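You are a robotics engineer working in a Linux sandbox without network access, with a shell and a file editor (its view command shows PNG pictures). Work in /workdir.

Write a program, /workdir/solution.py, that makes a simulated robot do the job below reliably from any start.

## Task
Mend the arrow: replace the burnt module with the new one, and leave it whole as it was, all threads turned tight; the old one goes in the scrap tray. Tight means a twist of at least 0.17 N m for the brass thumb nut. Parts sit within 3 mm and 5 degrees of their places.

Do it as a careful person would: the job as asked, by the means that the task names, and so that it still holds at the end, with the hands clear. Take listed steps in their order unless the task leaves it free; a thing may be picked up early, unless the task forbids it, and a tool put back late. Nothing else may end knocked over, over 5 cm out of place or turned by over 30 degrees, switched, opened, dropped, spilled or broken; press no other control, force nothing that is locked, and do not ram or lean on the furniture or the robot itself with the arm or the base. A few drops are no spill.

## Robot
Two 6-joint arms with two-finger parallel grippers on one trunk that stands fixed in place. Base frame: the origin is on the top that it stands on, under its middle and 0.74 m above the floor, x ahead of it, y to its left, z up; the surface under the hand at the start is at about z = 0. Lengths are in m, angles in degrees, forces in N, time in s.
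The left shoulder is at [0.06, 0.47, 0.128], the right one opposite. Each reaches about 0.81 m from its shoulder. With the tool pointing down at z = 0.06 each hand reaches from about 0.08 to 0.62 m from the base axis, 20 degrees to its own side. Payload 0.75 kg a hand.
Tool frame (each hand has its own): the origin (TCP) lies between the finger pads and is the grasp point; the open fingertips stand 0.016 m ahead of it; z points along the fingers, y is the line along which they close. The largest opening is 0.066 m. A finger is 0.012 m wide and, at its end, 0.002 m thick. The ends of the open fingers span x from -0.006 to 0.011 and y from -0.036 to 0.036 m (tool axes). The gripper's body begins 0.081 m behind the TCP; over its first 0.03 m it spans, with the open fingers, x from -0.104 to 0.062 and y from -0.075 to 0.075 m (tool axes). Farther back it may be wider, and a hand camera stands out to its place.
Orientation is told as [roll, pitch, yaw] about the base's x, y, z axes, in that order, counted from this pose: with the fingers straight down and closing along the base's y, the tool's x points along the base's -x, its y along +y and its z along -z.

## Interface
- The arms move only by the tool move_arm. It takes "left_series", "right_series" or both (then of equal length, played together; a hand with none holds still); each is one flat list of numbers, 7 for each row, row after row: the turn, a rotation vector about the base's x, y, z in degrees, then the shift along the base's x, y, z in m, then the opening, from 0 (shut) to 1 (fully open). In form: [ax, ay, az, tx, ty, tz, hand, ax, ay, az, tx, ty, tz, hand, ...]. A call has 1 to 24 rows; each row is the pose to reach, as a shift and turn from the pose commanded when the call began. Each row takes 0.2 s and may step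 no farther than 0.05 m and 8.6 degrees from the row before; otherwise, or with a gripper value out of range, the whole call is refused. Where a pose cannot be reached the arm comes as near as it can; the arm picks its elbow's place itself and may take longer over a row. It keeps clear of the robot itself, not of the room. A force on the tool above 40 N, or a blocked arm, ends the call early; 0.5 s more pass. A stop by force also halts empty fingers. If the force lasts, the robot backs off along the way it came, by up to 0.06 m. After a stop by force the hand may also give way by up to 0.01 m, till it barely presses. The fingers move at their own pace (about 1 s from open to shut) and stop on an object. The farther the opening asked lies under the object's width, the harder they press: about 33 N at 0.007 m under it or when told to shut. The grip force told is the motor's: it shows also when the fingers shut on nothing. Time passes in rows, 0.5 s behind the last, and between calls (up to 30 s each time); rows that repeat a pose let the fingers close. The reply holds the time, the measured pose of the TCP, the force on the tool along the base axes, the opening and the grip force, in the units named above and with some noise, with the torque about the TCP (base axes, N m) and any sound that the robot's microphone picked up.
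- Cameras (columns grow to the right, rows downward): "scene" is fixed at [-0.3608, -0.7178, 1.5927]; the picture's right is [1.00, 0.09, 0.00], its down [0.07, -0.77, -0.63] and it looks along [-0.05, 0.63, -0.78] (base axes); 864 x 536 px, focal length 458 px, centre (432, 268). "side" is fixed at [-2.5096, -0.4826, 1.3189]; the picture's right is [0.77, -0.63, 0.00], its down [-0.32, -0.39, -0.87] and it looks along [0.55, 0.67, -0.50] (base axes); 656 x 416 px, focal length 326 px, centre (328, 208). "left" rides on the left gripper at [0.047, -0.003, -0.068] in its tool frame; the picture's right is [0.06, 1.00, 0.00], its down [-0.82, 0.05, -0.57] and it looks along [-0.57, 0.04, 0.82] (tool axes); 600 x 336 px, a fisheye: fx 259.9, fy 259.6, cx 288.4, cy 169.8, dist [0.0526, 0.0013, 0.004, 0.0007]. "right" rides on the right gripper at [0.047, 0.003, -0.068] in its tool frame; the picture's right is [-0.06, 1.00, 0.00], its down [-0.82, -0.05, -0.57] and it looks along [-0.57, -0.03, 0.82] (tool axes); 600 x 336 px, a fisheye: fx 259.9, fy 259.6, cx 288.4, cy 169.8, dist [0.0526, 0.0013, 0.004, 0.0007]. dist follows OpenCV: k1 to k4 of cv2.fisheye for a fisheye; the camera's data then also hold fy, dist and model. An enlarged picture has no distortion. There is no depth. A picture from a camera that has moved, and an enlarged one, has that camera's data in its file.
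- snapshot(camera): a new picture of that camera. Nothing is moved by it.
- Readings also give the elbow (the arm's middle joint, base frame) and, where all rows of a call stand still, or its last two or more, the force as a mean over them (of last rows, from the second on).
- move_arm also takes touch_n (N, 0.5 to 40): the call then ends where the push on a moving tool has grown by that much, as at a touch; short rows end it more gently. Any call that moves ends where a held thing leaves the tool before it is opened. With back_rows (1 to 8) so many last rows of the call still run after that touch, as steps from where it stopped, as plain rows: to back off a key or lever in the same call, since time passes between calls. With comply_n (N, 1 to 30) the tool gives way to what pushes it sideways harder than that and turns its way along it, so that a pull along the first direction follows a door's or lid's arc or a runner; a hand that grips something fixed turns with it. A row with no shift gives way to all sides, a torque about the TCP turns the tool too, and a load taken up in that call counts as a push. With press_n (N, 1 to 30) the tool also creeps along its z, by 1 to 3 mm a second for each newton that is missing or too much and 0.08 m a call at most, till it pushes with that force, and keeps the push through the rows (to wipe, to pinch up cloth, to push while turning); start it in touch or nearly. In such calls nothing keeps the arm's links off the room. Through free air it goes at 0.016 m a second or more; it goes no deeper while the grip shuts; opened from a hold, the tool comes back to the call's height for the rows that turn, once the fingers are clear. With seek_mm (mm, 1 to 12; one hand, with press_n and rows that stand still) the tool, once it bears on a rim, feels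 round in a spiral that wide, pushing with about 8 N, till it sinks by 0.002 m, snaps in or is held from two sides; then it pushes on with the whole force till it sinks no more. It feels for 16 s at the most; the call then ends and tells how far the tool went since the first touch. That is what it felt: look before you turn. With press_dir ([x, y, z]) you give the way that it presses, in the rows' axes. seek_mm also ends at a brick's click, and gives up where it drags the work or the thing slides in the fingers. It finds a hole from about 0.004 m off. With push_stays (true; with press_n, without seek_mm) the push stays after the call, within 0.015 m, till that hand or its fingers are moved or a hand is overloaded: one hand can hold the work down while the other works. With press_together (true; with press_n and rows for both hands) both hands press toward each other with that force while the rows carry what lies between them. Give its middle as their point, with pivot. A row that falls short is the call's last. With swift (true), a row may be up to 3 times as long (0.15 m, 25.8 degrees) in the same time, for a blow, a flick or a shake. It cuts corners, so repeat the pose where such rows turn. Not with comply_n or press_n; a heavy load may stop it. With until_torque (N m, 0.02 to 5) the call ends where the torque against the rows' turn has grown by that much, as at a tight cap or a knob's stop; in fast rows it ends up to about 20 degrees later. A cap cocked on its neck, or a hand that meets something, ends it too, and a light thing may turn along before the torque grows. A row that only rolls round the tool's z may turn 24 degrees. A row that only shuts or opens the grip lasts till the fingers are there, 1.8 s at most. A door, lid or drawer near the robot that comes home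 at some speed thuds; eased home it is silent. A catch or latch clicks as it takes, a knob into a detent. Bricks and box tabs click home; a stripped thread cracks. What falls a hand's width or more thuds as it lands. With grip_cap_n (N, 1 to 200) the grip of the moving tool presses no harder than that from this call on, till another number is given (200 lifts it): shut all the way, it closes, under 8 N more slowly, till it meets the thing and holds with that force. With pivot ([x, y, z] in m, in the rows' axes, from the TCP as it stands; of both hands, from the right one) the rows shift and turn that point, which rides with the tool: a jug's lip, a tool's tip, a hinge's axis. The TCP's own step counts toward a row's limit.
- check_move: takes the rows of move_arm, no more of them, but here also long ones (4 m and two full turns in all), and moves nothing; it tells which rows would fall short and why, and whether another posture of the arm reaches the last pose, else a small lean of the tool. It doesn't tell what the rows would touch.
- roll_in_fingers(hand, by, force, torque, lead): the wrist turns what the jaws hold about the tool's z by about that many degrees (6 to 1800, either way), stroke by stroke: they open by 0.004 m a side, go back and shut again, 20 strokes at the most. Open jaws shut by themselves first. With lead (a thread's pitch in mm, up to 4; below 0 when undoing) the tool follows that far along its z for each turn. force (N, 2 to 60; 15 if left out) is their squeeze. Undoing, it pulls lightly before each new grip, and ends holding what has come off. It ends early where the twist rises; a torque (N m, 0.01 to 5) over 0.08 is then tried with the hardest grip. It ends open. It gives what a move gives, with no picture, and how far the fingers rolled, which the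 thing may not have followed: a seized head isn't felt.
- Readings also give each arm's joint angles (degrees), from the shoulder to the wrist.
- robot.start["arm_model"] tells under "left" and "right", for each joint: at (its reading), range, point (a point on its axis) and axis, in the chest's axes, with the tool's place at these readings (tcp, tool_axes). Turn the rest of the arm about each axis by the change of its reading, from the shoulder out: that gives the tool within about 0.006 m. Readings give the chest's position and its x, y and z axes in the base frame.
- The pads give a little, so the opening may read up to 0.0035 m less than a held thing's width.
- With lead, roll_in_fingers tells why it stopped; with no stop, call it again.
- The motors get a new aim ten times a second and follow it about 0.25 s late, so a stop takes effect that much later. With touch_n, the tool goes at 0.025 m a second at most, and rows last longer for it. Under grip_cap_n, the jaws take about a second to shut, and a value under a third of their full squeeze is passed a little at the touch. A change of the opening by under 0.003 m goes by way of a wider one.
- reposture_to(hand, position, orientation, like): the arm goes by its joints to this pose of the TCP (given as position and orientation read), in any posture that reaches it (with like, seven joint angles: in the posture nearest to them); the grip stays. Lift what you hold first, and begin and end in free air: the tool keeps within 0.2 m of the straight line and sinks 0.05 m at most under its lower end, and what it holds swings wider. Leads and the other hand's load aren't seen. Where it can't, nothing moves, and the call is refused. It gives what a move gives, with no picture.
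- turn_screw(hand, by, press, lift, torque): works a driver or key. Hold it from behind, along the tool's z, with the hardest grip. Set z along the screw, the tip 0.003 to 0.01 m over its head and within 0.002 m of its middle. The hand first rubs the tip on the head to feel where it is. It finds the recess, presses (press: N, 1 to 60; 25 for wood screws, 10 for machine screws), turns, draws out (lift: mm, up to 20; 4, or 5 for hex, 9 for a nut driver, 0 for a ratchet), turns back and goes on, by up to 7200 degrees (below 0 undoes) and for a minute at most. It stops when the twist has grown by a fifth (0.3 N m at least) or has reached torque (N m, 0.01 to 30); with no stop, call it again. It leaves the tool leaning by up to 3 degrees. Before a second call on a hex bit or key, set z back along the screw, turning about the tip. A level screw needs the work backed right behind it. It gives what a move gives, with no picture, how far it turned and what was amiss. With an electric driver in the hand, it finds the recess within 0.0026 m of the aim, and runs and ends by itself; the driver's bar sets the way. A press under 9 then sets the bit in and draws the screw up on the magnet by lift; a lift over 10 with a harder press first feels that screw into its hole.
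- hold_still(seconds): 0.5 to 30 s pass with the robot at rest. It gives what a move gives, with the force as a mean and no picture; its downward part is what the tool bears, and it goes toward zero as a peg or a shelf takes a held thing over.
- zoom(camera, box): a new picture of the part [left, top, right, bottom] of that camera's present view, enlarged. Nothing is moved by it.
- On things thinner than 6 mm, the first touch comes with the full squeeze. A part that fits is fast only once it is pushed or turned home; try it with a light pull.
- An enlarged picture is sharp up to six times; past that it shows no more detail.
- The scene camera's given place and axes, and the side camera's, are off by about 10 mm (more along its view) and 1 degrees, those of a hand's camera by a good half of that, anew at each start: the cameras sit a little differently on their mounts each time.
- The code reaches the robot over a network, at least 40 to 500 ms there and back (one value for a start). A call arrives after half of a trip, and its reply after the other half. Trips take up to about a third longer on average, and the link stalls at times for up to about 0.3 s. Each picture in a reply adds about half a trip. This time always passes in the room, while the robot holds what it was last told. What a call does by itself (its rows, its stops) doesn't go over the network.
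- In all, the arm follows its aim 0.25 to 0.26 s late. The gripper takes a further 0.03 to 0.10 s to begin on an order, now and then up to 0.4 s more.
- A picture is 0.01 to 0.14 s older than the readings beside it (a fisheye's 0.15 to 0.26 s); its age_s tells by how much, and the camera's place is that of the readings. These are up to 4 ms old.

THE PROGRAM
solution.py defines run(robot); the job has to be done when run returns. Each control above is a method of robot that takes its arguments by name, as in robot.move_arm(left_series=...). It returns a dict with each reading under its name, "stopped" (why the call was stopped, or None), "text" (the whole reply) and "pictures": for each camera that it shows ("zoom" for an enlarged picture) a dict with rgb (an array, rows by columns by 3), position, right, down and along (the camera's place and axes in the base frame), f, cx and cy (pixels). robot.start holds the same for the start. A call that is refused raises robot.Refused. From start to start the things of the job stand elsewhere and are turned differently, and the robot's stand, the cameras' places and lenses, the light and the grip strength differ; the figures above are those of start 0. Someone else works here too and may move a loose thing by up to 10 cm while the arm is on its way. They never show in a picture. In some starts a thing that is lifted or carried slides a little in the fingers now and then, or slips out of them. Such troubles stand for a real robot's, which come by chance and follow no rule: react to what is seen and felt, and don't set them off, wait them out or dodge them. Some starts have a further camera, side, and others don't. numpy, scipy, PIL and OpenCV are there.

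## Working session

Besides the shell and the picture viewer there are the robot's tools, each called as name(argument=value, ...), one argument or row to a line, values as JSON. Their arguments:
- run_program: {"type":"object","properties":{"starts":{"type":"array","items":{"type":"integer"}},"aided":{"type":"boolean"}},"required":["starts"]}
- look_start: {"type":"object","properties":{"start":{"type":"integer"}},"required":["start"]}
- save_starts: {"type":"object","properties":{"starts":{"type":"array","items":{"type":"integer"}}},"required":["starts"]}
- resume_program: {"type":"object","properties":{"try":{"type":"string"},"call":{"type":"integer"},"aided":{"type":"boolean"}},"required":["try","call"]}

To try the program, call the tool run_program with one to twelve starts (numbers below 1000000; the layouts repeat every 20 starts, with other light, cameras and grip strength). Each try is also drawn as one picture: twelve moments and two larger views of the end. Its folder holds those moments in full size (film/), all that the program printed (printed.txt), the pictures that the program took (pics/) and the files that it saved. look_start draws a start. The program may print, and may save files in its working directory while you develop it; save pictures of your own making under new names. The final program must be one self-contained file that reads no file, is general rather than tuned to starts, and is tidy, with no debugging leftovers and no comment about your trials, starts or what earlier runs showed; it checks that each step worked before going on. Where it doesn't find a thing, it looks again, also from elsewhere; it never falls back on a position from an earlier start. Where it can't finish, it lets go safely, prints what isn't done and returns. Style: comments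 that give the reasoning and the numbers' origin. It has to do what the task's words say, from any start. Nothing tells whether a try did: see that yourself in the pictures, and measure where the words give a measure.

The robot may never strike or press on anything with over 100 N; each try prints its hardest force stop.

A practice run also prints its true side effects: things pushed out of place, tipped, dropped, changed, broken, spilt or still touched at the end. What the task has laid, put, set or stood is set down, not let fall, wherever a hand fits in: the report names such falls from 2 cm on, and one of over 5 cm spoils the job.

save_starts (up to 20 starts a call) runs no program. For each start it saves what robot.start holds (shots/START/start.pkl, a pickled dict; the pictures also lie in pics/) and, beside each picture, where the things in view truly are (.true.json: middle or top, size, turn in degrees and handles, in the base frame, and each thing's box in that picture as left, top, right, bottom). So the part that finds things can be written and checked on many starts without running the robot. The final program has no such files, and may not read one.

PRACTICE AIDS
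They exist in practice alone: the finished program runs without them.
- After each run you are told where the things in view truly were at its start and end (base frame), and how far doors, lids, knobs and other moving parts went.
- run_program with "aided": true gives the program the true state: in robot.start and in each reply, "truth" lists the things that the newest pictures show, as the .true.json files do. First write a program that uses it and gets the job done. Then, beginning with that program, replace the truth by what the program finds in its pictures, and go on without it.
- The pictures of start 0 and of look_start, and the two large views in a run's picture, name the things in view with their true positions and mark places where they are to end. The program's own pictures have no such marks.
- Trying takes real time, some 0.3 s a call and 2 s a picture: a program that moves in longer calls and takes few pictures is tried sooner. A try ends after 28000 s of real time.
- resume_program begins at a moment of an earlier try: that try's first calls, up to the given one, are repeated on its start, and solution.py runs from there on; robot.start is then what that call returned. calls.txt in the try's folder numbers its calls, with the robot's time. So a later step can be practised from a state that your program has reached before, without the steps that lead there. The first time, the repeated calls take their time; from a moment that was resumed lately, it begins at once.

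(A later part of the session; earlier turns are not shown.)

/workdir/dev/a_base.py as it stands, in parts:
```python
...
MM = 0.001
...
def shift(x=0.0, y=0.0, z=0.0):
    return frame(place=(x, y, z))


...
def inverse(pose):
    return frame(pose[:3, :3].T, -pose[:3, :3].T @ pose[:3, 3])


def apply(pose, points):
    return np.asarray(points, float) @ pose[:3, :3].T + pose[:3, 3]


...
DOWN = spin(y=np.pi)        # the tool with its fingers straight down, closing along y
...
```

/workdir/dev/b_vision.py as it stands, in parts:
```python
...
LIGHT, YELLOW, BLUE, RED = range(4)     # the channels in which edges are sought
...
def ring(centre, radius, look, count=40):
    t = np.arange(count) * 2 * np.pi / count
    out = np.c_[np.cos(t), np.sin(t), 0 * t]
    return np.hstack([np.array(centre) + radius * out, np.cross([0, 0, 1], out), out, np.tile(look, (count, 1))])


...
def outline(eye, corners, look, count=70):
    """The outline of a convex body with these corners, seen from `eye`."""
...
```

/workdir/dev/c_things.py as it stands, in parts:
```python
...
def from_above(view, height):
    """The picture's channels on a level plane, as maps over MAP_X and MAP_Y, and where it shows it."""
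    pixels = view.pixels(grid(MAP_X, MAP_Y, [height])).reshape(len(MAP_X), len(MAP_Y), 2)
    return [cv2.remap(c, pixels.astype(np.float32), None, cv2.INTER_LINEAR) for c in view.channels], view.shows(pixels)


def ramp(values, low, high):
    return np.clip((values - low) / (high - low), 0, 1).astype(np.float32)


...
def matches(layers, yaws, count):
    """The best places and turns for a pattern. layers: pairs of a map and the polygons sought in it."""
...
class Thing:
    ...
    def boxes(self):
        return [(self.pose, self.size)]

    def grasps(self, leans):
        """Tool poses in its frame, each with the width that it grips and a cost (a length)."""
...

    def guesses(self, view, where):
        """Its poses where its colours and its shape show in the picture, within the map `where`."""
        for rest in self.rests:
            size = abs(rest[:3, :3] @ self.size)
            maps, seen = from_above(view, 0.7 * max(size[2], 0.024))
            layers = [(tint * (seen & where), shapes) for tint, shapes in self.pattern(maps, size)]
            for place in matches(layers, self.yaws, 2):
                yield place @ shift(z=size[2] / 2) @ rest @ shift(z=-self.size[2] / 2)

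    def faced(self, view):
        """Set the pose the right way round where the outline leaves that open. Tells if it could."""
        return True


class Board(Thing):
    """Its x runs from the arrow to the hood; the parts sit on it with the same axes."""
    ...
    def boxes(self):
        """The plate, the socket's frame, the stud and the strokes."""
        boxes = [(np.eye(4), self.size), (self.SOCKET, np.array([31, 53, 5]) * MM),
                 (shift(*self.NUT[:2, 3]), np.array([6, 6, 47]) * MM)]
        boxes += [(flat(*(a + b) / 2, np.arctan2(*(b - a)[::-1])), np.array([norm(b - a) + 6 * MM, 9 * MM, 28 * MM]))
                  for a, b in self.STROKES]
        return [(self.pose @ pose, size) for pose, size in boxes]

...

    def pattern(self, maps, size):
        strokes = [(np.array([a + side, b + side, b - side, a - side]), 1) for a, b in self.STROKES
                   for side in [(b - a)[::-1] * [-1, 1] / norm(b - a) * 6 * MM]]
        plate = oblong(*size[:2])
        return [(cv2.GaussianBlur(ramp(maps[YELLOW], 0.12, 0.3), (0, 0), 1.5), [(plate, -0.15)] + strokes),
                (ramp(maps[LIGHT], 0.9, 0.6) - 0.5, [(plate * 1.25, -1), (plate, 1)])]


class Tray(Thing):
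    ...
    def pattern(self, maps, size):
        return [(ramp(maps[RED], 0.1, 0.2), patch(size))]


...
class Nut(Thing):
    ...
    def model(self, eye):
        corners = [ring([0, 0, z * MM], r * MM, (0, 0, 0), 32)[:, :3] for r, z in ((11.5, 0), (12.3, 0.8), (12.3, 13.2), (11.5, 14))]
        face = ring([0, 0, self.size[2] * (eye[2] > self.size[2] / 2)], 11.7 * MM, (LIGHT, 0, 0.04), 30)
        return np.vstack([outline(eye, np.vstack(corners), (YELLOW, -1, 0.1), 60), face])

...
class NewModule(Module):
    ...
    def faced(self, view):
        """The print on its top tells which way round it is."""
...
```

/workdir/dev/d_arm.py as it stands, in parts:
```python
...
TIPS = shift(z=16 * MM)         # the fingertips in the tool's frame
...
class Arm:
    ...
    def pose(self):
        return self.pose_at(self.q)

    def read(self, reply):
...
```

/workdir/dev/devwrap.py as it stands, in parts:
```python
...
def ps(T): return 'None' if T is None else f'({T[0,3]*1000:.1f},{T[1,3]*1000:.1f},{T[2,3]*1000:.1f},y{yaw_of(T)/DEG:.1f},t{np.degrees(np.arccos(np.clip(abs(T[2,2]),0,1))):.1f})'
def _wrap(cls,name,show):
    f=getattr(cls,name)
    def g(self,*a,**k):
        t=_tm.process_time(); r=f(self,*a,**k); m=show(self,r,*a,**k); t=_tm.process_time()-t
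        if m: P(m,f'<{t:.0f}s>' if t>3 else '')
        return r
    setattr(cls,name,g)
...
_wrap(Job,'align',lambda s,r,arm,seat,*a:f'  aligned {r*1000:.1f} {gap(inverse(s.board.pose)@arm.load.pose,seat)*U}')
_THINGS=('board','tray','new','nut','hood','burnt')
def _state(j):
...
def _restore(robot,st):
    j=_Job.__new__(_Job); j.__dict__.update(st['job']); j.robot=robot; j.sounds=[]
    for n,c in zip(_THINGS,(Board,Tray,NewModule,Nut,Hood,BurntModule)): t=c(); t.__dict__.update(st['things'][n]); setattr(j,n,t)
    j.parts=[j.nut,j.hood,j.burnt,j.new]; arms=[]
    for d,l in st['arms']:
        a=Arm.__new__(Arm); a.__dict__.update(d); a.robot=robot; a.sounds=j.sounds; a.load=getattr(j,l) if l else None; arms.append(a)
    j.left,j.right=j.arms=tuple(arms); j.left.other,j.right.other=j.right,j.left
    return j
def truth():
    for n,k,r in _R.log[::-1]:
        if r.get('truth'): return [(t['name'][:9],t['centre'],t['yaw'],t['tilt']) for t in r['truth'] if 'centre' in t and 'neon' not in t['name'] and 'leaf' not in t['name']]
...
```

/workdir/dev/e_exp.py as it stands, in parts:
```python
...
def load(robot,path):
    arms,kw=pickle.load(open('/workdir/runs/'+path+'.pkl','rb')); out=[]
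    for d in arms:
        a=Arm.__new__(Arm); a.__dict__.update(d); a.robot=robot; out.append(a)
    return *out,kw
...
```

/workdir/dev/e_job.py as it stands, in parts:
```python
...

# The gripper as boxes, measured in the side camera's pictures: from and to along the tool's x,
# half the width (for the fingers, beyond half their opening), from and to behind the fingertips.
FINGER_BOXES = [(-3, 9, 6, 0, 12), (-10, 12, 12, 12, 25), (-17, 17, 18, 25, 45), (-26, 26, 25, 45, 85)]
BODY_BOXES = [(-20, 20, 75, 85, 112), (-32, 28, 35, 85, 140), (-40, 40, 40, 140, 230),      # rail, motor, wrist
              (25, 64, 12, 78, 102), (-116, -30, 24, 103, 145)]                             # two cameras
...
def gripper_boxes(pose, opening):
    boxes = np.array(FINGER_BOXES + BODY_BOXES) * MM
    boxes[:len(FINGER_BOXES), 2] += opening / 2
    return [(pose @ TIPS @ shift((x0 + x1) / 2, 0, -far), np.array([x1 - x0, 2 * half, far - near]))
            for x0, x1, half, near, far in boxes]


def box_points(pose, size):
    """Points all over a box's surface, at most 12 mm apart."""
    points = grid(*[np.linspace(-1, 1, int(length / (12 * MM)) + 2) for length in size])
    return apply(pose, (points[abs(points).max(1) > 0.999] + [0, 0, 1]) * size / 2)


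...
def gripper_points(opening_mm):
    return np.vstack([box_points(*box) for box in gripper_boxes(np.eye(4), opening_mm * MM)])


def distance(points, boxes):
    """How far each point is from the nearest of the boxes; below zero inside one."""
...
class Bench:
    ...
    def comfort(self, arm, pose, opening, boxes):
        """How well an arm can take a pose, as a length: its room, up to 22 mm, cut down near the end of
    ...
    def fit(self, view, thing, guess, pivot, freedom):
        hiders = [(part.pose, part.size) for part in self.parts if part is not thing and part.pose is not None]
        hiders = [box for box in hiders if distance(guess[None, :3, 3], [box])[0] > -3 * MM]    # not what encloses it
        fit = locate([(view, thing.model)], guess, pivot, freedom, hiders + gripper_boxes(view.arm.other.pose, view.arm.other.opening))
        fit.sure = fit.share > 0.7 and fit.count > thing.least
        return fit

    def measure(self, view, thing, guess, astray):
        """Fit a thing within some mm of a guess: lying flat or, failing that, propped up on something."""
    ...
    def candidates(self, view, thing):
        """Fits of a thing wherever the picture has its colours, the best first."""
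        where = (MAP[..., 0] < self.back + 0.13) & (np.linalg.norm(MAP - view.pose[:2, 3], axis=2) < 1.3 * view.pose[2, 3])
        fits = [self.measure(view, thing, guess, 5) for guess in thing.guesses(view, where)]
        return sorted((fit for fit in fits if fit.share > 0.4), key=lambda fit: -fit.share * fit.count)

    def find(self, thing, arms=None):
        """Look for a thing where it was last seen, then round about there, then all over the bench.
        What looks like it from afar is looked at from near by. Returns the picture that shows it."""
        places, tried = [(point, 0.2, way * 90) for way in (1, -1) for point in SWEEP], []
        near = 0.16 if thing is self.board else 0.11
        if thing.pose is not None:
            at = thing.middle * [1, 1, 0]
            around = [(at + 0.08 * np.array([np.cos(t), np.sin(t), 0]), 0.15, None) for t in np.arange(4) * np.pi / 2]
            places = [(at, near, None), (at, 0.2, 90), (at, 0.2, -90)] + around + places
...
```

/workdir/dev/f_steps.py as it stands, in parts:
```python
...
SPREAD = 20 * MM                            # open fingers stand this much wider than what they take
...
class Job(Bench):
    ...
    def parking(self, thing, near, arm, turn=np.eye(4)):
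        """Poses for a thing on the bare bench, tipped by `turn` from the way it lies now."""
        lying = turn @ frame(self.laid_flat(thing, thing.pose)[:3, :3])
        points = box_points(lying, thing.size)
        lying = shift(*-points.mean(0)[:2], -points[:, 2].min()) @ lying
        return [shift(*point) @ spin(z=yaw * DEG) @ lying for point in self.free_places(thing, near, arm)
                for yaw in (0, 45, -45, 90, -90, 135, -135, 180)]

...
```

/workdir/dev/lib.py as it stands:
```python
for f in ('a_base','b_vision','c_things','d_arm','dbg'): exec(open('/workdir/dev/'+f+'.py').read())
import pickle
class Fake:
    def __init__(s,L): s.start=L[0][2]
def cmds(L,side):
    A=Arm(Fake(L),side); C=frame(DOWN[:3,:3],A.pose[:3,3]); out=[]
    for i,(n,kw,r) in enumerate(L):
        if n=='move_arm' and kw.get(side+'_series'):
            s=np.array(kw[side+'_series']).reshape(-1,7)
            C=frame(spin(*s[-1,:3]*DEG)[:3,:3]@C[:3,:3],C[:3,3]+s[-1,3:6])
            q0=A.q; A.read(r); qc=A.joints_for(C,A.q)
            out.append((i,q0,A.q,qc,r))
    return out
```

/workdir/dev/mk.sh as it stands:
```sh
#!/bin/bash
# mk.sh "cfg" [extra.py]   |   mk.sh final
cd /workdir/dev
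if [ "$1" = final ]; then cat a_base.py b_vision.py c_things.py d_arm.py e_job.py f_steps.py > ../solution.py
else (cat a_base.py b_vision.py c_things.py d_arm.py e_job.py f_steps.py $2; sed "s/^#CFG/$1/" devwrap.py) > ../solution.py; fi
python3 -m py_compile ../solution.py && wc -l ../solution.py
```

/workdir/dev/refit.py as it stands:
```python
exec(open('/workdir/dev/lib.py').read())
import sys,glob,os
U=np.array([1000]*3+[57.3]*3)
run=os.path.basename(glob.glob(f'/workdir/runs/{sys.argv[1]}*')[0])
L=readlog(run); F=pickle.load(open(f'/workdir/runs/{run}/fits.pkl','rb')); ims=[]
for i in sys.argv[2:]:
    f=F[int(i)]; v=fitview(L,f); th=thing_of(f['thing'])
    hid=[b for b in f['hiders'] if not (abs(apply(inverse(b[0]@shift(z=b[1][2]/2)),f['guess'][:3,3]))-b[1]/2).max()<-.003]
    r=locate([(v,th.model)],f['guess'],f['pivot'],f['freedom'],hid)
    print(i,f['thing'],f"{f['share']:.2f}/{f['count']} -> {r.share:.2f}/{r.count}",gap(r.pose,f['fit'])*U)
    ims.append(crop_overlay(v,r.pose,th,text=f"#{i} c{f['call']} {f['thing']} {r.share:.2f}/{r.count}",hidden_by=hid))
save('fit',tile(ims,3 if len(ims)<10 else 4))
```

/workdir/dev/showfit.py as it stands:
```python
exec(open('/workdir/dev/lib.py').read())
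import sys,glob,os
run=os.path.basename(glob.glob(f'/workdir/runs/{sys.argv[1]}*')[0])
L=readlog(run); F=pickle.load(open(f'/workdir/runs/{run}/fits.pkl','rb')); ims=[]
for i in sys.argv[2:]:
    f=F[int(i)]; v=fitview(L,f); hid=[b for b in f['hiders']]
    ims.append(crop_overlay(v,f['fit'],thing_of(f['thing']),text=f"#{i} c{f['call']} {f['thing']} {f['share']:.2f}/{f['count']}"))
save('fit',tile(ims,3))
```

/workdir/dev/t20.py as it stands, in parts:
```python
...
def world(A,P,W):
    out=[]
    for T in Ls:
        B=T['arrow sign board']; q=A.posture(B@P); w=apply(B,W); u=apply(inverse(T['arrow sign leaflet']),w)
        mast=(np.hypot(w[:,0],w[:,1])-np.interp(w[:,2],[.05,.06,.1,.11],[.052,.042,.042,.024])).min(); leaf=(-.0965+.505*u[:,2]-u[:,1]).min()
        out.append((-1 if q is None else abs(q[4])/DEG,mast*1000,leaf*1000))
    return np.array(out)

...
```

```bash
cd /workdir/dev; python3 - <<'EOF'
s=open('e_job.py').read()
old=s[s.index("        fits = [self.measure(view, thing, guess, 5) for guess"):s.index("    def find(self")]
new='''        fits = []
        for rest in thing.rests:
            if not any(fit.sure and fit.share > 0.85 for fit in fits):
                fits += [self.measure(view, thing, guess, 5) for guess in thing.guesses(view, where, rest)]
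        return sorted((fit for fit in fits if fit.share > 0.4), key=lambda fit: -fit.share ** 2 * fit.count)

'''
s=s.replace(old,new); open('e_job.py','w').write(s)
s=open('c_things.py').read()
old=s[s.index("    def guesses(self"):s.index("    def faced(self, view):\n        \"\"\"Set")]
new='''    def guesses(self, view, where, rest):
        """Its poses, lying that way, where its colours and shape show in the picture, within the map `where`."""
        size = abs(rest[:3, :3] @ self.size)
        maps, seen = from_above(view, 0.7 * max(size[2], 0.024))
        layers = [(tint * (seen & where), shapes) for tint, shapes in self.pattern(maps, size)]
        return [place @ shift(z=size[2] / 2) @ rest @ shift(z=-self.size[2] / 2) for place in matches(layers, self.yaws, 2)]

'''
s=s.replace(old,new); open('c_things.py','w').write(s)
EOF
./mk.sh "UNTIL=1"
```

```text
1743 ../solution.py
```

run_program(
  starts=[16],
  aided=true,
)

```text
start 16: the program ran to its end; ended at 367 s after 170 calls; force stops 0; side effects: none; picture: runs/021_start16/film.png
truly, at the start (base frame, m): arrow sign board middle [0.227, 0.157, 0.024], turned -63.0 degrees; grey hood middle [0.261, 0.09, 0.026], turned -63.0 degrees; new module middle [0.163, -0.119, 0.01], turned 80.0 degrees; brass thumb nut middle [0.239, 0.079, 0.047], turned -63.0 degrees; scrap tray top [0.276, -0.152, 0.004], turned 82.0 degrees; scrap tray middle [0.276, -0.152, 0.012], turned 82.0 degrees; arrow sign leaflet middle [0.571, -0.008, 0.133], turned -90.0 degrees; yellow neon reel middle [0.545, 0.405, 0.018], turned -138.0 degrees; blue neon vee middle [0.294, -0.315, 0.008], turned -86.0 degrees; orange neon curl middle [0.391, -0.34, 0.008], turned -98.0 degrees; long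 blue neon stroke middle [0.195, -0.315, 0.008], turned -93.0 degrees
truly, at the end (base frame, m): arrow sign board middle [0.227, 0.154, 0.024], turned -64.0 degrees; grey hood middle [0.259, 0.087, 0.026], turned -64.0 degrees; new module middle [0.163, -0.119, 0.01], turned 80.0 degrees; brass thumb nut middle [0.158, 0.037, 0.007], turned 8.0 degrees; scrap tray top [0.276, -0.152, 0.004], turned 82.0 degrees; scrap tray middle [0.276, -0.152, 0.012], turned 82.0 degrees; marked clear plate middle [0.27, -0.53, 0.005], turned -90.0 degrees; blue neon vee middle [0.294, -0.315, 0.008], turned -86.0 degrees; long blue neon stroke middle [0.195, -0.315, 0.008], turned -93.0 degrees; orange neon curl middle [0.391, -0.34, 0.008], turned -98.0 degrees; gel glue bottle middle [0.385, -0.725, 0.061], turned -90.0 degrees; cocktail sign leaflet middle [0.569, -0.53, 0.133], turned -90.0 degrees; arrow sign leaflet middle [0.571, -0.008, 0.133], turned -90.0 degrees
 
[138] GRIP thumb nut left 0.0234 (239.2,77.7,64.7,y148.2,t1.0) 
[138]   nut height 4.20 board (228.4,155.7,-0.3,y-64.0,t0.3) 
[139]   roll 289 -> (239.2,77.5,65.1,y77.2,t1.0) J6 144.8 lead -0.03 F [ 2.3 -2.5 -0.2] T [ 0.13 -0.04 -0.07] op 0.0234 
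[144]   fit#40 sign 0.93/87 (228.6,154.7,-0.3,y-63.9,t0.3) d=[ 0.19 -1.03 -0.33 -0.26 -0.14  0.09] 
[144]   fit#41 thumb nut 0.74/67 (238.8,77.2,45.1,y-63.9,t0.5) d=[-0.25  0.66  0.82 -0.16 -0.06 -0.  ] 
[144]   off_seat thumb nut [-0.7   0.06  0.82 -0.02 -0.17 -0.  ] 
[145]   settle [ 0.42  0.26  0.03 -0.16 -0.03  0.17] 
[146] GRIP thumb nut left 0.0238 (239.1,76.9,64.3,y147.6,t0.1) 
[146]   nut height 5.02 board (228.6,154.7,-0.3,y-63.9,t0.3) 
[147]   roll 290 -> (239.2,76.5,64.6,y76.9,t0.2) J6 144.7 lead 0.09 F [-0.4  3.8  3.6] T [ 0.17  0.02 -0.09] op 0.0238 
[152]   fit#42 sign 0.93/85 (228.4,154.4,-0.2,y-63.9,t0.3) d=[-0.16 -0.36 -0.19 -0.25 -0.12  0.01] 
[152]   fit#43 thumb nut 0.82/74 (238.5,76.8,45.6,y-63.9,t0.5) d=[-0.34  0.53  0.4  -0.19 -0.12  0.  ] 
[152]   off_seat thumb nut [-0.62 -0.08  0.41  0.02 -0.22  0.  ] 
[156]   settle [ 0.02  0.2  -0.67  0.26 -0.08  0.08] 
[157] GRIP thumb nut left 0.0238 (238.9,76.8,64.4,y147.5,t0.3) 
[157]   nut height 5.43 board (228.4,154.4,-0.2,y-63.9,t0.3) 
[158]   roll 289 -> (239.2,76.9,64.6,y76.9,t0.4) J6 144.9 lead 0.03 F [-1.5  5.2  0.1] T [-0.14  0.02 -0.03] op 0.0238 
[161]   fit#44 thumb nut 0.85/50 (238.8,77.7,56.5,y-134.5,t0.8) d=[ 0.38  1.01  0.01  0.41 -0.08  0.  ] 
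[161]   held True [  0.88   0.45 -18.84] tilt 0.5 
[162] travel left (160.1,39.2,48.9,y76.9,t0.5) miss [-0.85 -0.97  2.06 -0.25 -0.17 -0.35] q [ 77.  22.  94.   2.  63. 156.] sag [ 0.16 -0.64  0.33  0.   -1.25  0.22] 
[163]   fit#45 thumb nut 0.95/56 (159.5,39.2,31.4,y-134.9,t0.8) d=[ 0.26  0.21 -0.67 -0.54  0.07 -0.  ] 
[163]   held True [  1.15   0.26 -19.51] tilt 0.4 
[166]   set_down 8.1 -> (159.4,38.6,18.1,y76.9,t0.6) F [-1.   0.  15.1] load (159.6,39.7,-1.4,y-134.5,t0.5) 
[170]   fit#46 thumb nut 0.70/63 (159.3,38.7,-0.6,y-134.7,t0.1) d=[-0.27 -1.01 -0.61 -0.05  0.02 -0.26] 
[170]   fit#47 thumb nut 0.88/79 (159.7,40.7,-3.7,y-135.4,t2.3) d=[ 0.09  1.01 -3.68  1.83 -1.38 -0.96] 
[170] CHECKPOINT 1 undo_nut [('arrow sig', [0.227, 0.154, 0.024], -64.0, 0), ('grey hood', [0.259, 0.087, 0.026], -64.0, 0), ('new modul', [0.163, -0.119, 0.01], 80.0, 0), ('brass thu', [0.158, 0.037, 0.007], 8.0, 0), ('scrap tra', [0.276, -0.152, 0.012], 82.0, 0), ('marked cl', [0.27, -0.53, 0.005], -90.0, 0)]
```

```bash
cd /workdir; sed -n '/CHECKPOINT 0/,/\[138\] GRIP/p' runs/021_start16/printed.txt | cut -c1-200; cd dev; python3 showfit.py 021 25 41 43 44 45 46 47
```

```text
[51] CHECKPOINT 0 survey [('arrow sig', [0.227, 0.157, 0.024], -63.0, 0), ('grey hood', [0.261, 0.09, 0.026], -63.0, 0), ('new modul', [0.163, -0.119, 0.01], 80.0, 0), ('brass thu', [0.239, 0.079, 0.0
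[51] ===== undo_nut
[52] travel right (260.0,-446.5,220.0,y0.0,t0.0) miss [ 4.08 -1.12  1.77  0.05  0.48 -0.17] q [  4. -30. 119.   7.  92.   7.] sag [ 0.44  0.17  1.38 -0.13 -2.3   0.8 ] 
[53] travel left (240.9,79.8,110.0,y0.2,t0.0) miss [-3.51  1.94 -8.64  1.3   0.4  -0.19] q [65. 17. 91.  2. 73. 68.] sag [-0.17 -0.85  0.56  0.15 -1.34  0.14] 
[54]   fit#22 sign 0.95/173 (229.3,158.7,0.3,y-63.3,t0.1) d=[ 0.    0.76  0.32  0.02  0.11 -0.27] 
[54] FOUND thumb nut (240.7,80.5,40.3,y-63.3,t0.1) back 0.360 
[56] travel left (240.6,80.5,90.3,y147.8,t0.2) miss [ 1.05  1.    0.4  -0.03  0.13  0.6 ] q [  64.   18.   93.    3.   70. -145.] sag [ 0.07 -0.76  0.5   0.01 -1.41 -0.16] 
[57]   fit#23 sign 0.93/99 (229.2,158.0,-0.4,y-63.5,t0.3) d=[-0.07 -0.74 -0.36 -0.24 -0.13 -0.13] 
[58]   settle [ 0.51  0.43  0.19 -0.31  0.03 -0.16] 
[59]   fit#24 sign 0.93/97 (229.2,157.8,-0.3,y-63.4,t0.3) d=[ 0.03 -0.19 -0.31 -0.25 -0.15  0.02] 
[60]   settle [-0.21 -0.47  0.58  0.03 -0.24 -0.22] 
[61]   fit#25 sign 0.93/88 (229.2,158.1,-0.5,y-63.5,t0.3) d=[ 0.01  0.23 -0.53 -0.25 -0.14 -0.04] 
[71]   settle [ 0.34 -0.53 -1.15  0.18 -0.57  0.1 ] 
[74]   fit#26 sign 0.93/89 (229.2,158.0,-0.4,y-63.5,t0.3) d=[-0.02 -0.07 -0.39 -0.27 -0.16  0.  ] 
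[74]   fit#27 thumb nut 0.71/64 (240.2,80.6,39.7,y-63.5,t0.5) d=[-0.02  0.65 -0.26 -0.17 -0.02 -0.  ] 
[74]   off_seat thumb nut [-0.59  0.27 -0.26 -0.05 -0.16  0.  ] 
[77]   settle [-0.24 -0.21 -0.38  0.45 -0.34 -0.29] 
[78] GRIP thumb nut left 0.0241 (240.2,79.5,59.2,y147.5,t0.6) 
[78]   nut height -0.26 board (229.2,158.0,-0.4,y-63.5,t0.3) 
[79]   press left 12 -> (240.2,79.4,59.0,y147.5,t0.5) F [-2.3  4.1 18.2] other [ 0.   0.4 -0.2] 
[80]   roll 15 -> (240.5,79.5,57.3,y162.2,t0.5) J6 -129.8 lead 0.34 F [ 0.7 -0.2 18.1] T [ 0.05 -0.02 -0.17] op 0.0238 
[82]   roll 275 -> (240.0,79.1,57.6,y76.9,t0.5) J6 144.9 lead 0.14 F [ 1.6 -3.9  7.8] T [ 0.29  0.25 -0.12] op 0.0234 
[87]   fit#28 sign 0.94/90 (229.4,157.3,-0.3,y-63.7,t0.3) d=[ 0.24 -0.8  -0.26 -0.28 -0.11 -0.19] 
[87]   fit#29 thumb nut 0.83/75 (239.9,79.9,40.4,y-63.7,t0.5) d=[-0.25  0.72  0.47 -0.15 -0.07 -0.  ] 
[87]   off_seat thumb nut [-0.75  0.09  0.48  0.   -0.16 -0.  ] 
[91]   settle [ 0.08 -0.22 -0.37  0.18  0.12 -0.08] 
[92] GRIP thumb nut left 0.0238 (240.1,79.4,59.9,y147.9,t0.2) 
[92]   nut height 0.22 board (229.4,157.3,-0.3,y-63.7,t0.3) 
[93]   roll 290 -> (239.7,78.9,60.7,y77.3,t0.1) J6 144.8 lead 0.39 F [ 2.8 -4.1  0.9] T [ 0.12  0.12 -0.14] op 0.0238 
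[98]   fit#30 sign 0.93/84 (229.0,156.7,-0.4,y-63.9,t0.3) d=[-0.37 -0.59 -0.38 -0.25 -0.11 -0.23] 
[98]   fit#31 thumb nut 0.79/71 (239.2,79.2,40.9,y-63.9,t0.5) d=[-0.33  0.68  0.74 -0.17 -0.11  0.  ] 
[98]   off_seat thumb nut [-0.75  0.01  0.74  0.03 -0.2   0.  ] 
[99]   settle [-0.32  0.17  1.44  0.06  0.16  0.15] 
[100] GRIP thumb nut left 0.0241 (239.6,78.8,62.0,y147.8,t0.2) 
[100]   nut height 0.96 board (229.0,156.7,-0.4,y-63.9,t0.3) 
[101]   roll 290 -> (239.3,79.2,62.7,y76.9,t0.1) J6 144.3 lead 0.52 F [ 0.4 -0.5 -0.9] T [-0.09 -0.03 -0.16] op 0.0238 
[106]   fit#32 sign 0.94/87 (228.3,156.8,-0.2,y-63.9,t0.3) d=[-0.67  0.08 -0.18 -0.24 -0.11 -0.04] 
[106]   fit#33 thumb nut 0.72/65 (238.6,79.4,42.0,y-63.9,t0.4) d=[-0.2   0.78  0.89 -0.15 -0.06  0.  ] 
[106]   off_seat thumb nut [-0.78  0.16  0.89 -0.01 -0.16  0.  ] 
[110]   settle [ 0.    0.48 -0.33  0.05  0.17 -0.13] 
[111] GRIP thumb nut left 0.0231 (238.4,79.3,60.3,y147.7,t0.3) 
[111]   nut height 1.85 board (228.3,156.8,-0.2,y-63.9,t0.3) 
[112]   roll 290 -> (239.1,79.8,61.0,y77.5,t0.2) J6 144.9 lead 0.04 F [0.7 1.1 3.4] T [-0.19 -0.05 -0.04] op 0.0231 
[117]   fit#34 sign 0.94/85 (228.4,156.9,-0.1,y-64.1,t0.3) d=[ 0.05  0.08 -0.06 -0.24 -0.13 -0.13] 
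[117]   fit#35 thumb nut 0.74/67 (238.3,79.4,42.9,y-64.1,t0.5) d=[-0.31  0.73  0.79 -0.17 -0.1   0.  ] 
[117]   off_seat thumb nut [-0.79  0.04  0.79  0.02 -0.2   0.  ] 
[119]   settle [-0.28 -0.14 -0.67 -0.11  0.28 -0.11] 
[120] GRIP thumb nut left 0.0238 (238.7,78.8,62.2,y147.5,t0.3) 
[120]   nut height 2.65 board (228.4,156.9,-0.1,y-64.1,t0.3) 
[121]   roll 290 -> (239.0,78.1,62.9,y76.8,t0.5) J6 144.3 lead 0.50 F [1.5 0.3 0. ] T [-0.12 -0.12 -0.08] op 0.0238 
[126]   fit#36 sign 0.93/86 (228.3,155.7,-0.2,y-64.0,t0.3) d=[-0.05 -1.24 -0.24 -0.24 -0.11  0.07] 
[126]   fit#37 thumb nut 0.74/67 (238.5,78.2,43.7,y-64.0,t0.4) d=[-0.17  0.74  0.94 -0.17 -0.06  0.  ] 
[126]   off_seat thumb nut [-0.73  0.17  0.95 -0.02 -0.18  0.  ] 
[128]   settle [-0.19 -0.19  0.87 -0.59  0.06  0.14] 
[129] GRIP thumb nut left 0.0238 (238.8,78.2,63.4,y148.0,t0.7) 
[129]   nut height 3.59 board (228.3,155.7,-0.2,y-64.0,t0.3) 
[130]   roll 290 -> (239.2,78.4,63.9,y77.5,t0.7) J6 145.2 lead 0.05 F [ 2.7 -4.   6.8] T [ 0.24 -0.06 -0.14] op 0.0238 
[135]   fit#38 sign 0.94/84 (228.4,155.7,-0.3,y-64.0,t0.3) d=[ 0.13  0.   -0.3  -0.24 -0.13 -0.02] 
[135]   fit#39 thumb nut 0.81/73 (238.4,78.3,44.2,y-64.0,t0.4) d=[-0.34  0.74  0.6  -0.17 -0.05 -0.  ] 
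[135]   off_seat thumb nut [-0.81  0.02  0.61 -0.03 -0.18  0.  ] 
[137]   settle [ 0.06  0.07  0.63 -0.63 -0.    0.04] 
[138] GRIP thumb nut left 0.0234 (239.2,77.7,64.7,y148.2,t1.0) 
```

View /workdir/pics/fit.png

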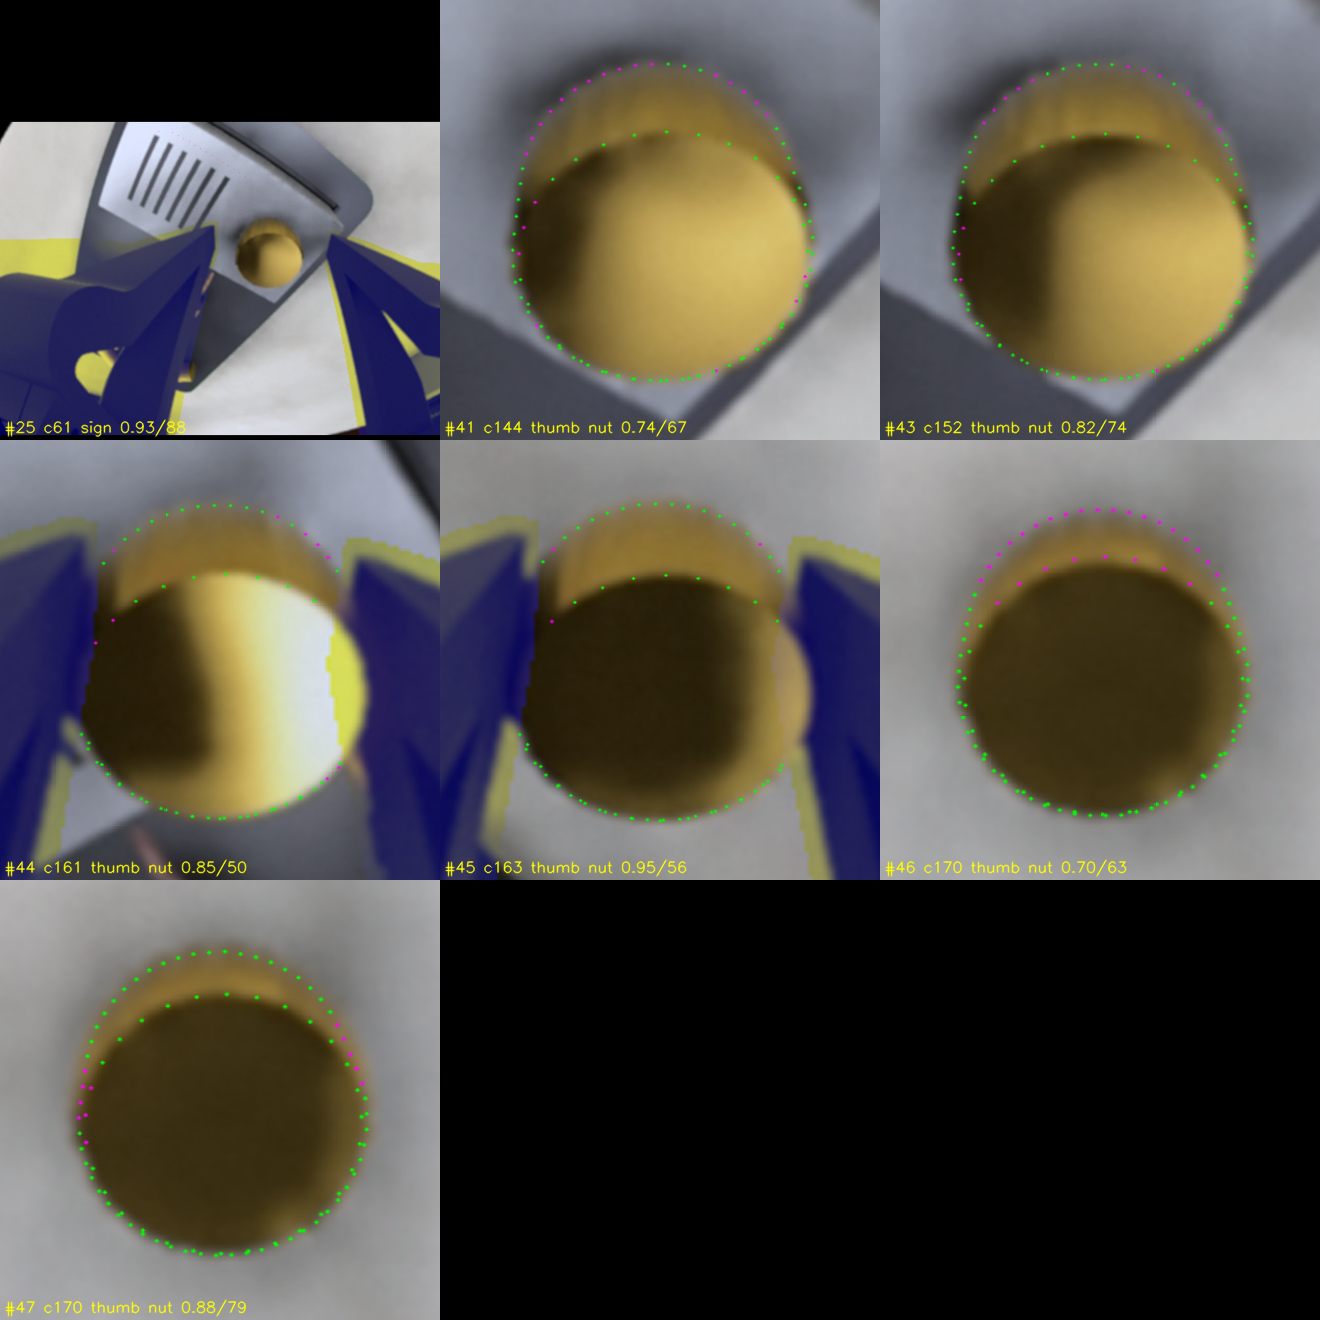

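```bash
cd /workdir/dev; python3 - <<'EOF'
s=open('c_things.py').read()
old=s[s.index("        corners = [ring([0, 0, z * MM]"):s.index("    def pattern(self, maps, size):\n        return [(ramp(maps[YELLOW], 0.1, 0.2)")]
new='''        """Its outline and the rim of its near face. The far end mirrors what it lies on, so it counts less."""
        corners = [ring([0, 0, z * MM], r * MM, (0, 0, 0), 32)[:, :3] for r, z in ((11.4, 0), (12.2, 0.8), (12.2, 13.2), (11.4, 14))]
        near = self.size[2] * (eye[2] > self.size[2] / 2)
        rows = outline(eye, np.vstack(corners), (YELLOW, -1, 0.1), 60)
        rows = rows[(abs(rows[:, 2] - near) < 10 * MM) | (np.arange(len(rows)) % 3 == 0)]
        return np.vstack([rows, ring([0, 0, near], 11.55 * MM, (LIGHT, 0, 0.04), 36)])

'''
s=s.replace(old,new); open('c_things.py','w').write(s)
EOF
python3 refit.py 021 27 29 31 33 35 37 39 41 43 44 45 46 47; ./mk.sh "RESUME=('021_start16',1);UNTIL=3"
```

```text
27 thumb nut 0.71/64 -> 0.84/67 [ 0.07 -0.07  0.31  0.03 -0.07  0.  ]
29 thumb nut 0.83/75 -> 0.85/68 [ 0.18 -0.1   0.39  0.06  0.02  0.  ]
31 thumb nut 0.79/71 -> 0.82/66 [ 0.25 -0.11  0.45  0.07  0.08 -0.  ]
33 thumb nut 0.72/65 -> 0.80/64 [ 0.21 -0.1   0.42  0.03  0.06 -0.  ]
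35 thumb nut 0.74/67 -> 0.84/67 [ 0.3  -0.12  0.5   0.05  0.09 -0.  ]
37 thumb nut 0.74/67 -> 0.80/64 [ 0.04 -0.13  0.21  0.04  0.05 -0.  ]
39 thumb nut 0.81/73 -> 0.86/69 [ 0.29 -0.1   0.47  0.01  0.08 -0.  ]
41 thumb nut 0.74/67 -> 0.82/66 [ 0.22 -0.08  0.45  0.06  0.07 -0.  ]
43 thumb nut 0.82/74 -> 0.85/68 [ 0.22 -0.08  0.39  0.06  0.07 -0.  ]
44 thumb nut 0.85/50 -> 0.88/46 [-0.03 -0.29  0.55  0.32 -0.04  0.01]
45 thumb nut 0.95/56 -> 0.96/50 [-0.09 -0.24  0.48  0.34 -0.04  0.01]
46 thumb nut 0.70/63 -> 0.90/73 [-0.01  0.34 -0.02 -0.03  0.    0.66]
47 thumb nut 0.88/79 -> 0.90/72 [-0.47 -3.19  4.34 -6.11  1.77  2.19]
1746 ../solution.py
```

resume_program(
  try="021_start16",
  call=170,
  aided=true,
)

```text
start 16: the program ran to its end; ended at 367 s after 1 calls; force stops 0; side effects: none; picture: runs/022_start16/film.png
truly, at the start (base frame, m): arrow sign board middle [0.227, 0.157, 0.024], turned -63.0 degrees; grey hood middle [0.261, 0.09, 0.026], turned -63.0 degrees; new module middle [0.163, -0.119, 0.01], turned 80.0 degrees; brass thumb nut middle [0.239, 0.079, 0.047], turned -63.0 degrees; scrap tray top [0.276, -0.152, 0.004], turned 82.0 degrees; scrap tray middle [0.276, -0.152, 0.012], turned 82.0 degrees; arrow sign leaflet middle [0.571, -0.008, 0.133], turned -90.0 degrees; yellow neon reel middle [0.545, 0.405, 0.018], turned -138.0 degrees; blue neon vee middle [0.294, -0.315, 0.008], turned -86.0 degrees; orange neon curl middle [0.391, -0.34, 0.008], turned -98.0 degrees; long blue neon stroke middle [0.195, -0.315, 0.008], turned -93.0 degrees
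truly, at the end (base frame, m): arrow sign board middle [0.227, 0.154, 0.024], turned -64.0 degrees; grey hood middle [0.259, 0.087, 0.026], turned -64.0 degrees; new module middle [0.163, -0.119, 0.01], turned 80.0 degrees; brass thumb nut middle [0.158, 0.037, 0.007], turned 8.0 degrees; scrap tray top [0.276, -0.152, 0.004], turned 82.0 degrees; scrap tray middle [0.276, -0.152, 0.012], turned 82.0 degrees; marked clear plate middle [0.27, -0.53, 0.005], turned -90.0 degrees; blue neon vee middle [0.294, -0.315, 0.008], turned -86.0 degrees; long blue neon stroke middle [0.195, -0.315, 0.008], turned -93.0 degrees; orange neon curl middle [0.391, -0.34, 0.008], turned -98.0 degrees; gel glue bottle middle [0.385, -0.725, 0.061], turned -90.0 degrees; cocktail sign leaflet middle [0.569, -0.53, 0.133], turned -90.0 degrees; arrow sign leaflet middle [0.571, -0.008, 0.133], turned -90.0 degrees
[0] ===== lift_hood
[1]   fit#0 sign 0.83/166 (229.4,155.9,-1.0,y-63.6,t0.5) d=[ 0.98  1.51 -0.98 -0.25  0.38  0.33] 
[1] plan hood 80 places -> None 
[1] plan hood 80 places -> None 
Traceback (most recent call last):
  File "solution.py", line 1737, in g
    try: f(job)
         ~^^^^^
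  File "solution.py", line 1530, in lift_hood
    self.park(self.hood)
    ~~~~~~~~~^^^^^^^^^^^
  File "solution.py", line 1420, in park
    self.bring(thing, places, put, self.arms)
    ~~~~~~~~~~^^^^^^^^^^^^^^^^^^^^^^^^^^^^^^^
  File "solution.py", line 1403, in bring
    if put(holders[0] if holders else self.take(thing, places, arms, leans)):
                                      ~~~~~~~~~^^^^^^^^^^^^^^^^^^^^^^^^^^^^
  File "solution.py", line 1395, in take
    raise Trouble(f'the {thing.name} cannot be gripped where it lies')
<run_path>.Trouble: the hood cannot be gripped where it lies
Stopped: the hood cannot be gripped where it lies. Not done: taking off the hood; putting the burnt module in the scrap tray; fitting the new module; putting the hood back; tightening the thumb nut; clearing the hands.
```

```bash
cd /workdir/dev; cat > off.py <<'EOF'
import glob,os,pickle
for f in ('a_base','b_vision','c_things','d_arm','e_job','f_steps','dbg'): exec(open('/workdir/dev/'+f+'.py').read())
_w=open('/workdir/dev/devwrap.py').read()
exec(_w[_w.index('_THINGS='):_w.index('def truth')]); exec(_w[_w.index('def ps('):_w.index('def _wrap')]); _Job=Job
U=np.array([1000]*3+[57.3]*3)
def state(run,step):
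    d=glob.glob(f'/workdir/runs/{run}*')[0]
    return _restore(None,pickle.load(open(f'{d}/step{step}.pkl','rb')))
EOF
cat > t31.py <<'EOF'
exec(open('off.py').read())
j=state('021',1); h=j.hood; boxes=j.boxes(h)
print(ps(h.pose))
for g,w,c in h.grasps((0,15,-15)):
    P=h.pose@g
    pts=gripper_points(round((w+SPREAD)/MM)); world=apply(P,pts); d=distance(world,boxes); i=d.argmin()
    print(ps(g@DOWN),w,c,j.comfort(j.left,P,w+SPREAD,boxes), pts[i]*1000, apply(inverse(j.board.pose),world[i])*1000,d[i])
pl=j.parking(h,apply(j.board.pose,Board.HOOD[:3,3]),j.left)
g=next(h.grasps((0,)))[0]
for p in pl[::4]: print(ps(p), j.comfort(j.left,p@g,.068,boxes))
EOF
python3 t31.py
```

```text
(261.4,87.1,12.2,y-63.9,t0.3)
(0.1,0.0,28.0,y90.0,t0.3) 0.048 0.0 -0.037772265983358734 [-3.   -5.71 16.  ] [80.7   3.   23.97] -0.006295377663893122
(0.1,0.0,28.0,y-90.0,t0.3) 0.048 0.0 -0.03777226598335882 [ 3.    5.71 16.  ] [80.7   3.   23.97] -0.006295377663893136
(0.1,2.3,28.2,y90.1,t15.0) 0.048 0.00375 -0.037772265983358984 [-3.   -5.71 16.  ] [80.7   1.09 23.97] -0.006295377663893164
(0.1,-2.3,28.2,y-90.1,t15.0) 0.048 0.00375 -0.03777226598335882 [-3.    5.71 16.  ] [80.7  -1.09 23.97] -0.006295377663893136
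(0.1,-2.3,29.8,y89.9,t15.0) 0.048 0.00375 -0.03284697948809723 [ 3.   -5.71 16.  ] [80.71 -1.09 25.53] -0.0054744965813495385
(0.1,2.3,29.8,y-89.9,t15.0) 0.048 0.00375 -0.037772265983358776 [ 9.    5.71 16.  ] [80.7   6.88 23.97] -0.006295377663893129
(180.0,-40.0,0.0,y-63.9,t0.0) 0.022
(180.0,-40.0,0.0,y-153.9,t0.0) 0.022
(80.0,160.0,0.0,y-63.9,t0.0) 0.022
(80.0,160.0,0.0,y-153.9,t0.0) 0.022
(120.0,100.0,0.0,y-63.9,t0.0) 0.022
(120.0,100.0,0.0,y-153.9,t0.0) 0.022
(280.0,340.0,0.0,y-63.9,t0.0) 0.020293316225675647
(280.0,340.0,0.0,y-153.9,t0.0) 0.022
(300.0,300.0,0.0,y-63.9,t0.0) 0.002293316225675629
(300.0,300.0,0.0,y-153.9,t0.0) 0.022
(280.0,380.0,0.0,y-63.9,t0.0) 0.020293316225675647
(280.0,380.0,0.0,y-153.9,t0.0) 0.022
(220.0,-40.0,0.0,y-63.9,t0.0) 0.022
(220.0,-40.0,0.0,y-153.9,t0.0) 0.022
(60.0,200.0,0.0,y-63.9,t0.0) 0.022
(60.0,200.0,0.0,y-153.9,t0.0) 0.022
(240.0,360.0,0.0,y-63.9,t0.0) 0.022
(240.0,360.0,0.0,y-153.9,t0.0) 0.022
(280.0,420.0,0.0,y-63.9,t0.0) 0.020293316225675647
(280.0,420.0,0.0,y-153.9,t0.0) 0.022
```

```bash
cd /workdir/dev; python3 - <<'EOF'
s=open('e_job.py').read()
old=s[s.index("# The gripper as boxes"):s.index("BODY_BOXES = ")]
new='''# The gripper as boxes, measured in the side camera's pictures: from and to along the tool's x,
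# a finger's thickness or half the body's width, from and to behind the fingertips.
FINGER_BOXES = [(-3, 9, 6, 0, 12), (-10, 12, 12, 12, 25), (-17, 17, 18, 25, 45), (-26, 26, 25, 45, 85)]
'''
s=s.replace(old,new)
old=s[s.index("    boxes = np.array(FINGER_BOXES + BODY_BOXES)"):s.index("def box_points")]
new='''    boxes = [(x0, x1, way * (opening / MM + thick) / 2, thick, near, far) for x0, x1, thick, near, far in FINGER_BOXES for way in (1, -1)]
    boxes += [(x0, x1, 0, 2 * half, near, far) for x0, x1, half, near, far in BODY_BOXES]
    return [(pose @ TIPS @ shift((x0 + x1) / 2, y, -far), np.array([x1 - x0, width, far - near]))
            for x0, x1, y, width, near, far in np.array(boxes) * MM]


'''
s=s.replace(old,new); open('e_job.py','w').write(s)
EOF
python3 t31.py | head -8; ./mk.sh "RESUME=('021_start16',1);UNTIL=3"
```

```text
(261.4,87.1,12.2,y-63.9,t0.3)
(0.1,0.0,28.0,y90.0,t0.3) 0.048 0.0 0.022 [ -3. -40.  16.] [114.99   3.    23.81] 0.011808055734876864
(0.1,0.0,28.0,y-90.0,t0.3) 0.048 0.0 0.022 [ 9. 40. 16.] [114.99   9.    23.81] 0.011808024442727319
(0.1,2.3,28.2,y90.1,t15.0) 0.048 0.00375 0.011148500913030697 [ -3. -40.  16.] [114.99   1.09  23.81] 0.01180806571684225
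(0.1,-2.3,28.2,y-90.1,t15.0) 0.048 0.00375 0.022 [-3. 40. 16.] [114.99  -1.09  23.81] 0.011808077045061044
(0.1,-2.3,29.8,y89.9,t15.0) 0.048 0.00375 0.022 [  9. -40.  16.] [114.99  -6.88  23.81] 0.011808107270956441
(0.1,2.3,29.8,y-89.9,t15.0) 0.048 0.00375 0.022 [ 9. 40. 16.] [114.99   6.88  23.81] 0.011808035490946838
(180.0,-40.0,0.0,y-63.9,t0.0) 0.022
1746 ../solution.py
```

resume_program(
  try="021_start16",
  call=170,
  aided=true,
)

```text
start 16: the program ran to its end; ended at 735 s after 189 calls; force stops 0; side effects: arrow burnt is still touched; picture: runs/023_start16/film.png
truly, at the start (base frame, m): arrow sign board middle [0.227, 0.157, 0.024], turned -63.0 degrees; grey hood middle [0.261, 0.09, 0.026], turned -63.0 degrees; new module middle [0.163, -0.119, 0.01], turned 80.0 degrees; brass thumb nut middle [0.239, 0.079, 0.047], turned -63.0 degrees; scrap tray top [0.276, -0.152, 0.004], turned 82.0 degrees; scrap tray middle [0.276, -0.152, 0.012], turned 82.0 degrees; arrow sign leaflet middle [0.571, -0.008, 0.133], turned -90.0 degrees; yellow neon reel middle [0.545, 0.405, 0.018], turned -138.0 degrees; blue neon vee middle [0.294, -0.315, 0.008], turned -86.0 degrees; orange neon curl middle [0.391, -0.34, 0.008], turned -98.0 degrees; long blue neon stroke middle [0.195, -0.315, 0.008], turned -93.0 degrees
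truly, at the end (base frame, m): arrow sign board middle [0.227, 0.154, 0.024], turned -64.0 degrees; grey hood middle [0.177, -0.04, 0.014], turned -63.0 degrees; new module middle [0.163, -0.119, 0.01], turned 80.0 degrees; brass thumb nut middle [0.158, 0.037, 0.007], turned 8.0 degrees; burnt module middle [0.263, -0.118, 0.076], turned 49.0 degrees; scrap tray top [0.276, -0.152, 0.004], turned 82.0 degrees; scrap tray middle [0.276, -0.152, 0.012], turned 82.0 degrees; blue neon vee middle [0.294, -0.315, 0.008], turned -86.0 degrees; long blue neon stroke middle [0.195, -0.315, 0.008], turned -93.0 degrees; marked clear plate middle [0.27, -0.53, 0.005], turned -90.0 degrees; orange neon curl middle [0.391, -0.34, 0.008], turned -98.0 degrees; arrow sign leaflet middle [0.571, -0.008, 0.133], turned -90.0 degrees; cocktail sign leaflet middle [0.569, -0.53, 0.133], turned -90.0 degrees; gel glue bottle middle [0.385, -0.725, 0.061], turned -90.0 degrees
[178] travel left (274.9,-147.1,74.8,y-34.0,t30.7) miss [-3.95  0.63  1.77 -0.04  0.46 -0.84] q [ 77.  52.  42. -19.  64.  50.] sag [-0.07 -0.88 -0.13 -0.57 -0.95  0.56] 
[179]   fit#58 scrap tray 0.90/47 (279.5,-150.5,0.6,y82.2,t0.1) d=[ 0.73 -0.86  0.62 -0.01 -0.05 -0.05] 
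[180] travel left (266.2,-114.1,103.4,y-32.9,t20.0) miss [ 3.47  0.14 -3.4   0.26 -0.21  0.39] q [70. 44. 48.  2. 68. 38.] sag [ 0.13 -1.43  0.26 -0.21 -0.97  0.34] 
[181]   fit#59 scrap tray 0.97/64 (278.8,-149.4,0.8,y82.1,t0.1) d=[ 0.06  0.2   0.78 -0.12 -0.01 -0.09] 
[181] FOUND scrap tray (278.8,-149.4,0.8,y82.1,t0.1) back 0.360 
[182] travel left (275.1,-146.7,74.8,y-37.2,t30.7) miss [-1.32  0.08  4.52 -0.1   0.16 -0.3 ] q [ 76.  51.  43. -18.  63.  47.] sag [ 0.1  -0.98  0.3  -0.58 -1.26  0.8 ] 
[183]   fit#60 scrap tray 0.94/47 (279.5,-150.1,0.6,y82.3,t0.1) d=[ 0.66 -0.67  0.58  0.03 -0.08  0.16] 
[184] travel left (266.3,-113.9,103.4,y-35.8,t20.0) miss [ 2.53 -1.11 -4.96  0.35 -0.21  0.92] q [70. 45. 48.  2. 68. 36.] sag [ 0.08 -1.91  1.12  0.08 -1.42 -0.21] 
[185]   fit#61 scrap tray 0.91/61 (278.9,-149.4,1.0,y82.1,t0.2) d=[ 0.08 -0.07  1.05 -0.15 -0.    0.01] 
[185] FOUND scrap tray (278.9,-149.4,1.0,y82.1,t0.2) back 0.360 
[186] travel left (275.3,-146.6,74.8,y-39.3,t30.7) miss [-3.64  1.57  3.81  0.13  0.49 -0.86] q [ 76.  49.  46. -17.  61.  44.] sag [ 0.03 -0.91  0.12 -0.77 -1.35  0.78] 
[187]   fit#62 scrap tray 0.87/46 (279.6,-150.1,0.4,y82.2,t0.1) d=[ 0.76 -0.71  0.45  0.03 -0.08  0.06] 
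[188] travel left (266.4,-113.9,103.4,y-38.4,t20.0) miss [ 1.84 -0.08 -4.56  0.32 -0.31  0.61] q [70. 44. 48.  2. 68. 33.] sag [-0.01 -1.39  0.16 -0.13 -1.13  0.07] 
[189]   fit#63 scrap tray 0.96/64 (278.7,-149.4,1.2,y82.2,t0.2) d=[-0.15 -0.    1.17 -0.2   0.03  0.03] 
[189] FOUND scrap tray (278.7,-149.4,1.2,y82.2,t0.2) back 0.360 
Traceback (most recent call last):
  File "solution.py", line 1737, in g
    try: f(job)
         ~^^^^^
  File "solution.py", line 1619, in scrap_module
    self.bring(self.burnt, self.tray_places, put, self.arms[::-1])
    ~~~~~~~~~~^^^^^^^^^^^^^^^^^^^^^^^^^^^^^^^^^^^^^^^^^^^^^^^^^^^^
  File "solution.py", line 1410, in bring
    raise Trouble(f'the {thing.name} would not go into its place')
<run_path>.Trouble: the burnt module would not go into its place
Stopped: the burnt module would not go into its place. Not done: putting the burnt module in the scrap tray; fitting the new module; putting the hood back; tightening the thumb nut; clearing the hands.
```

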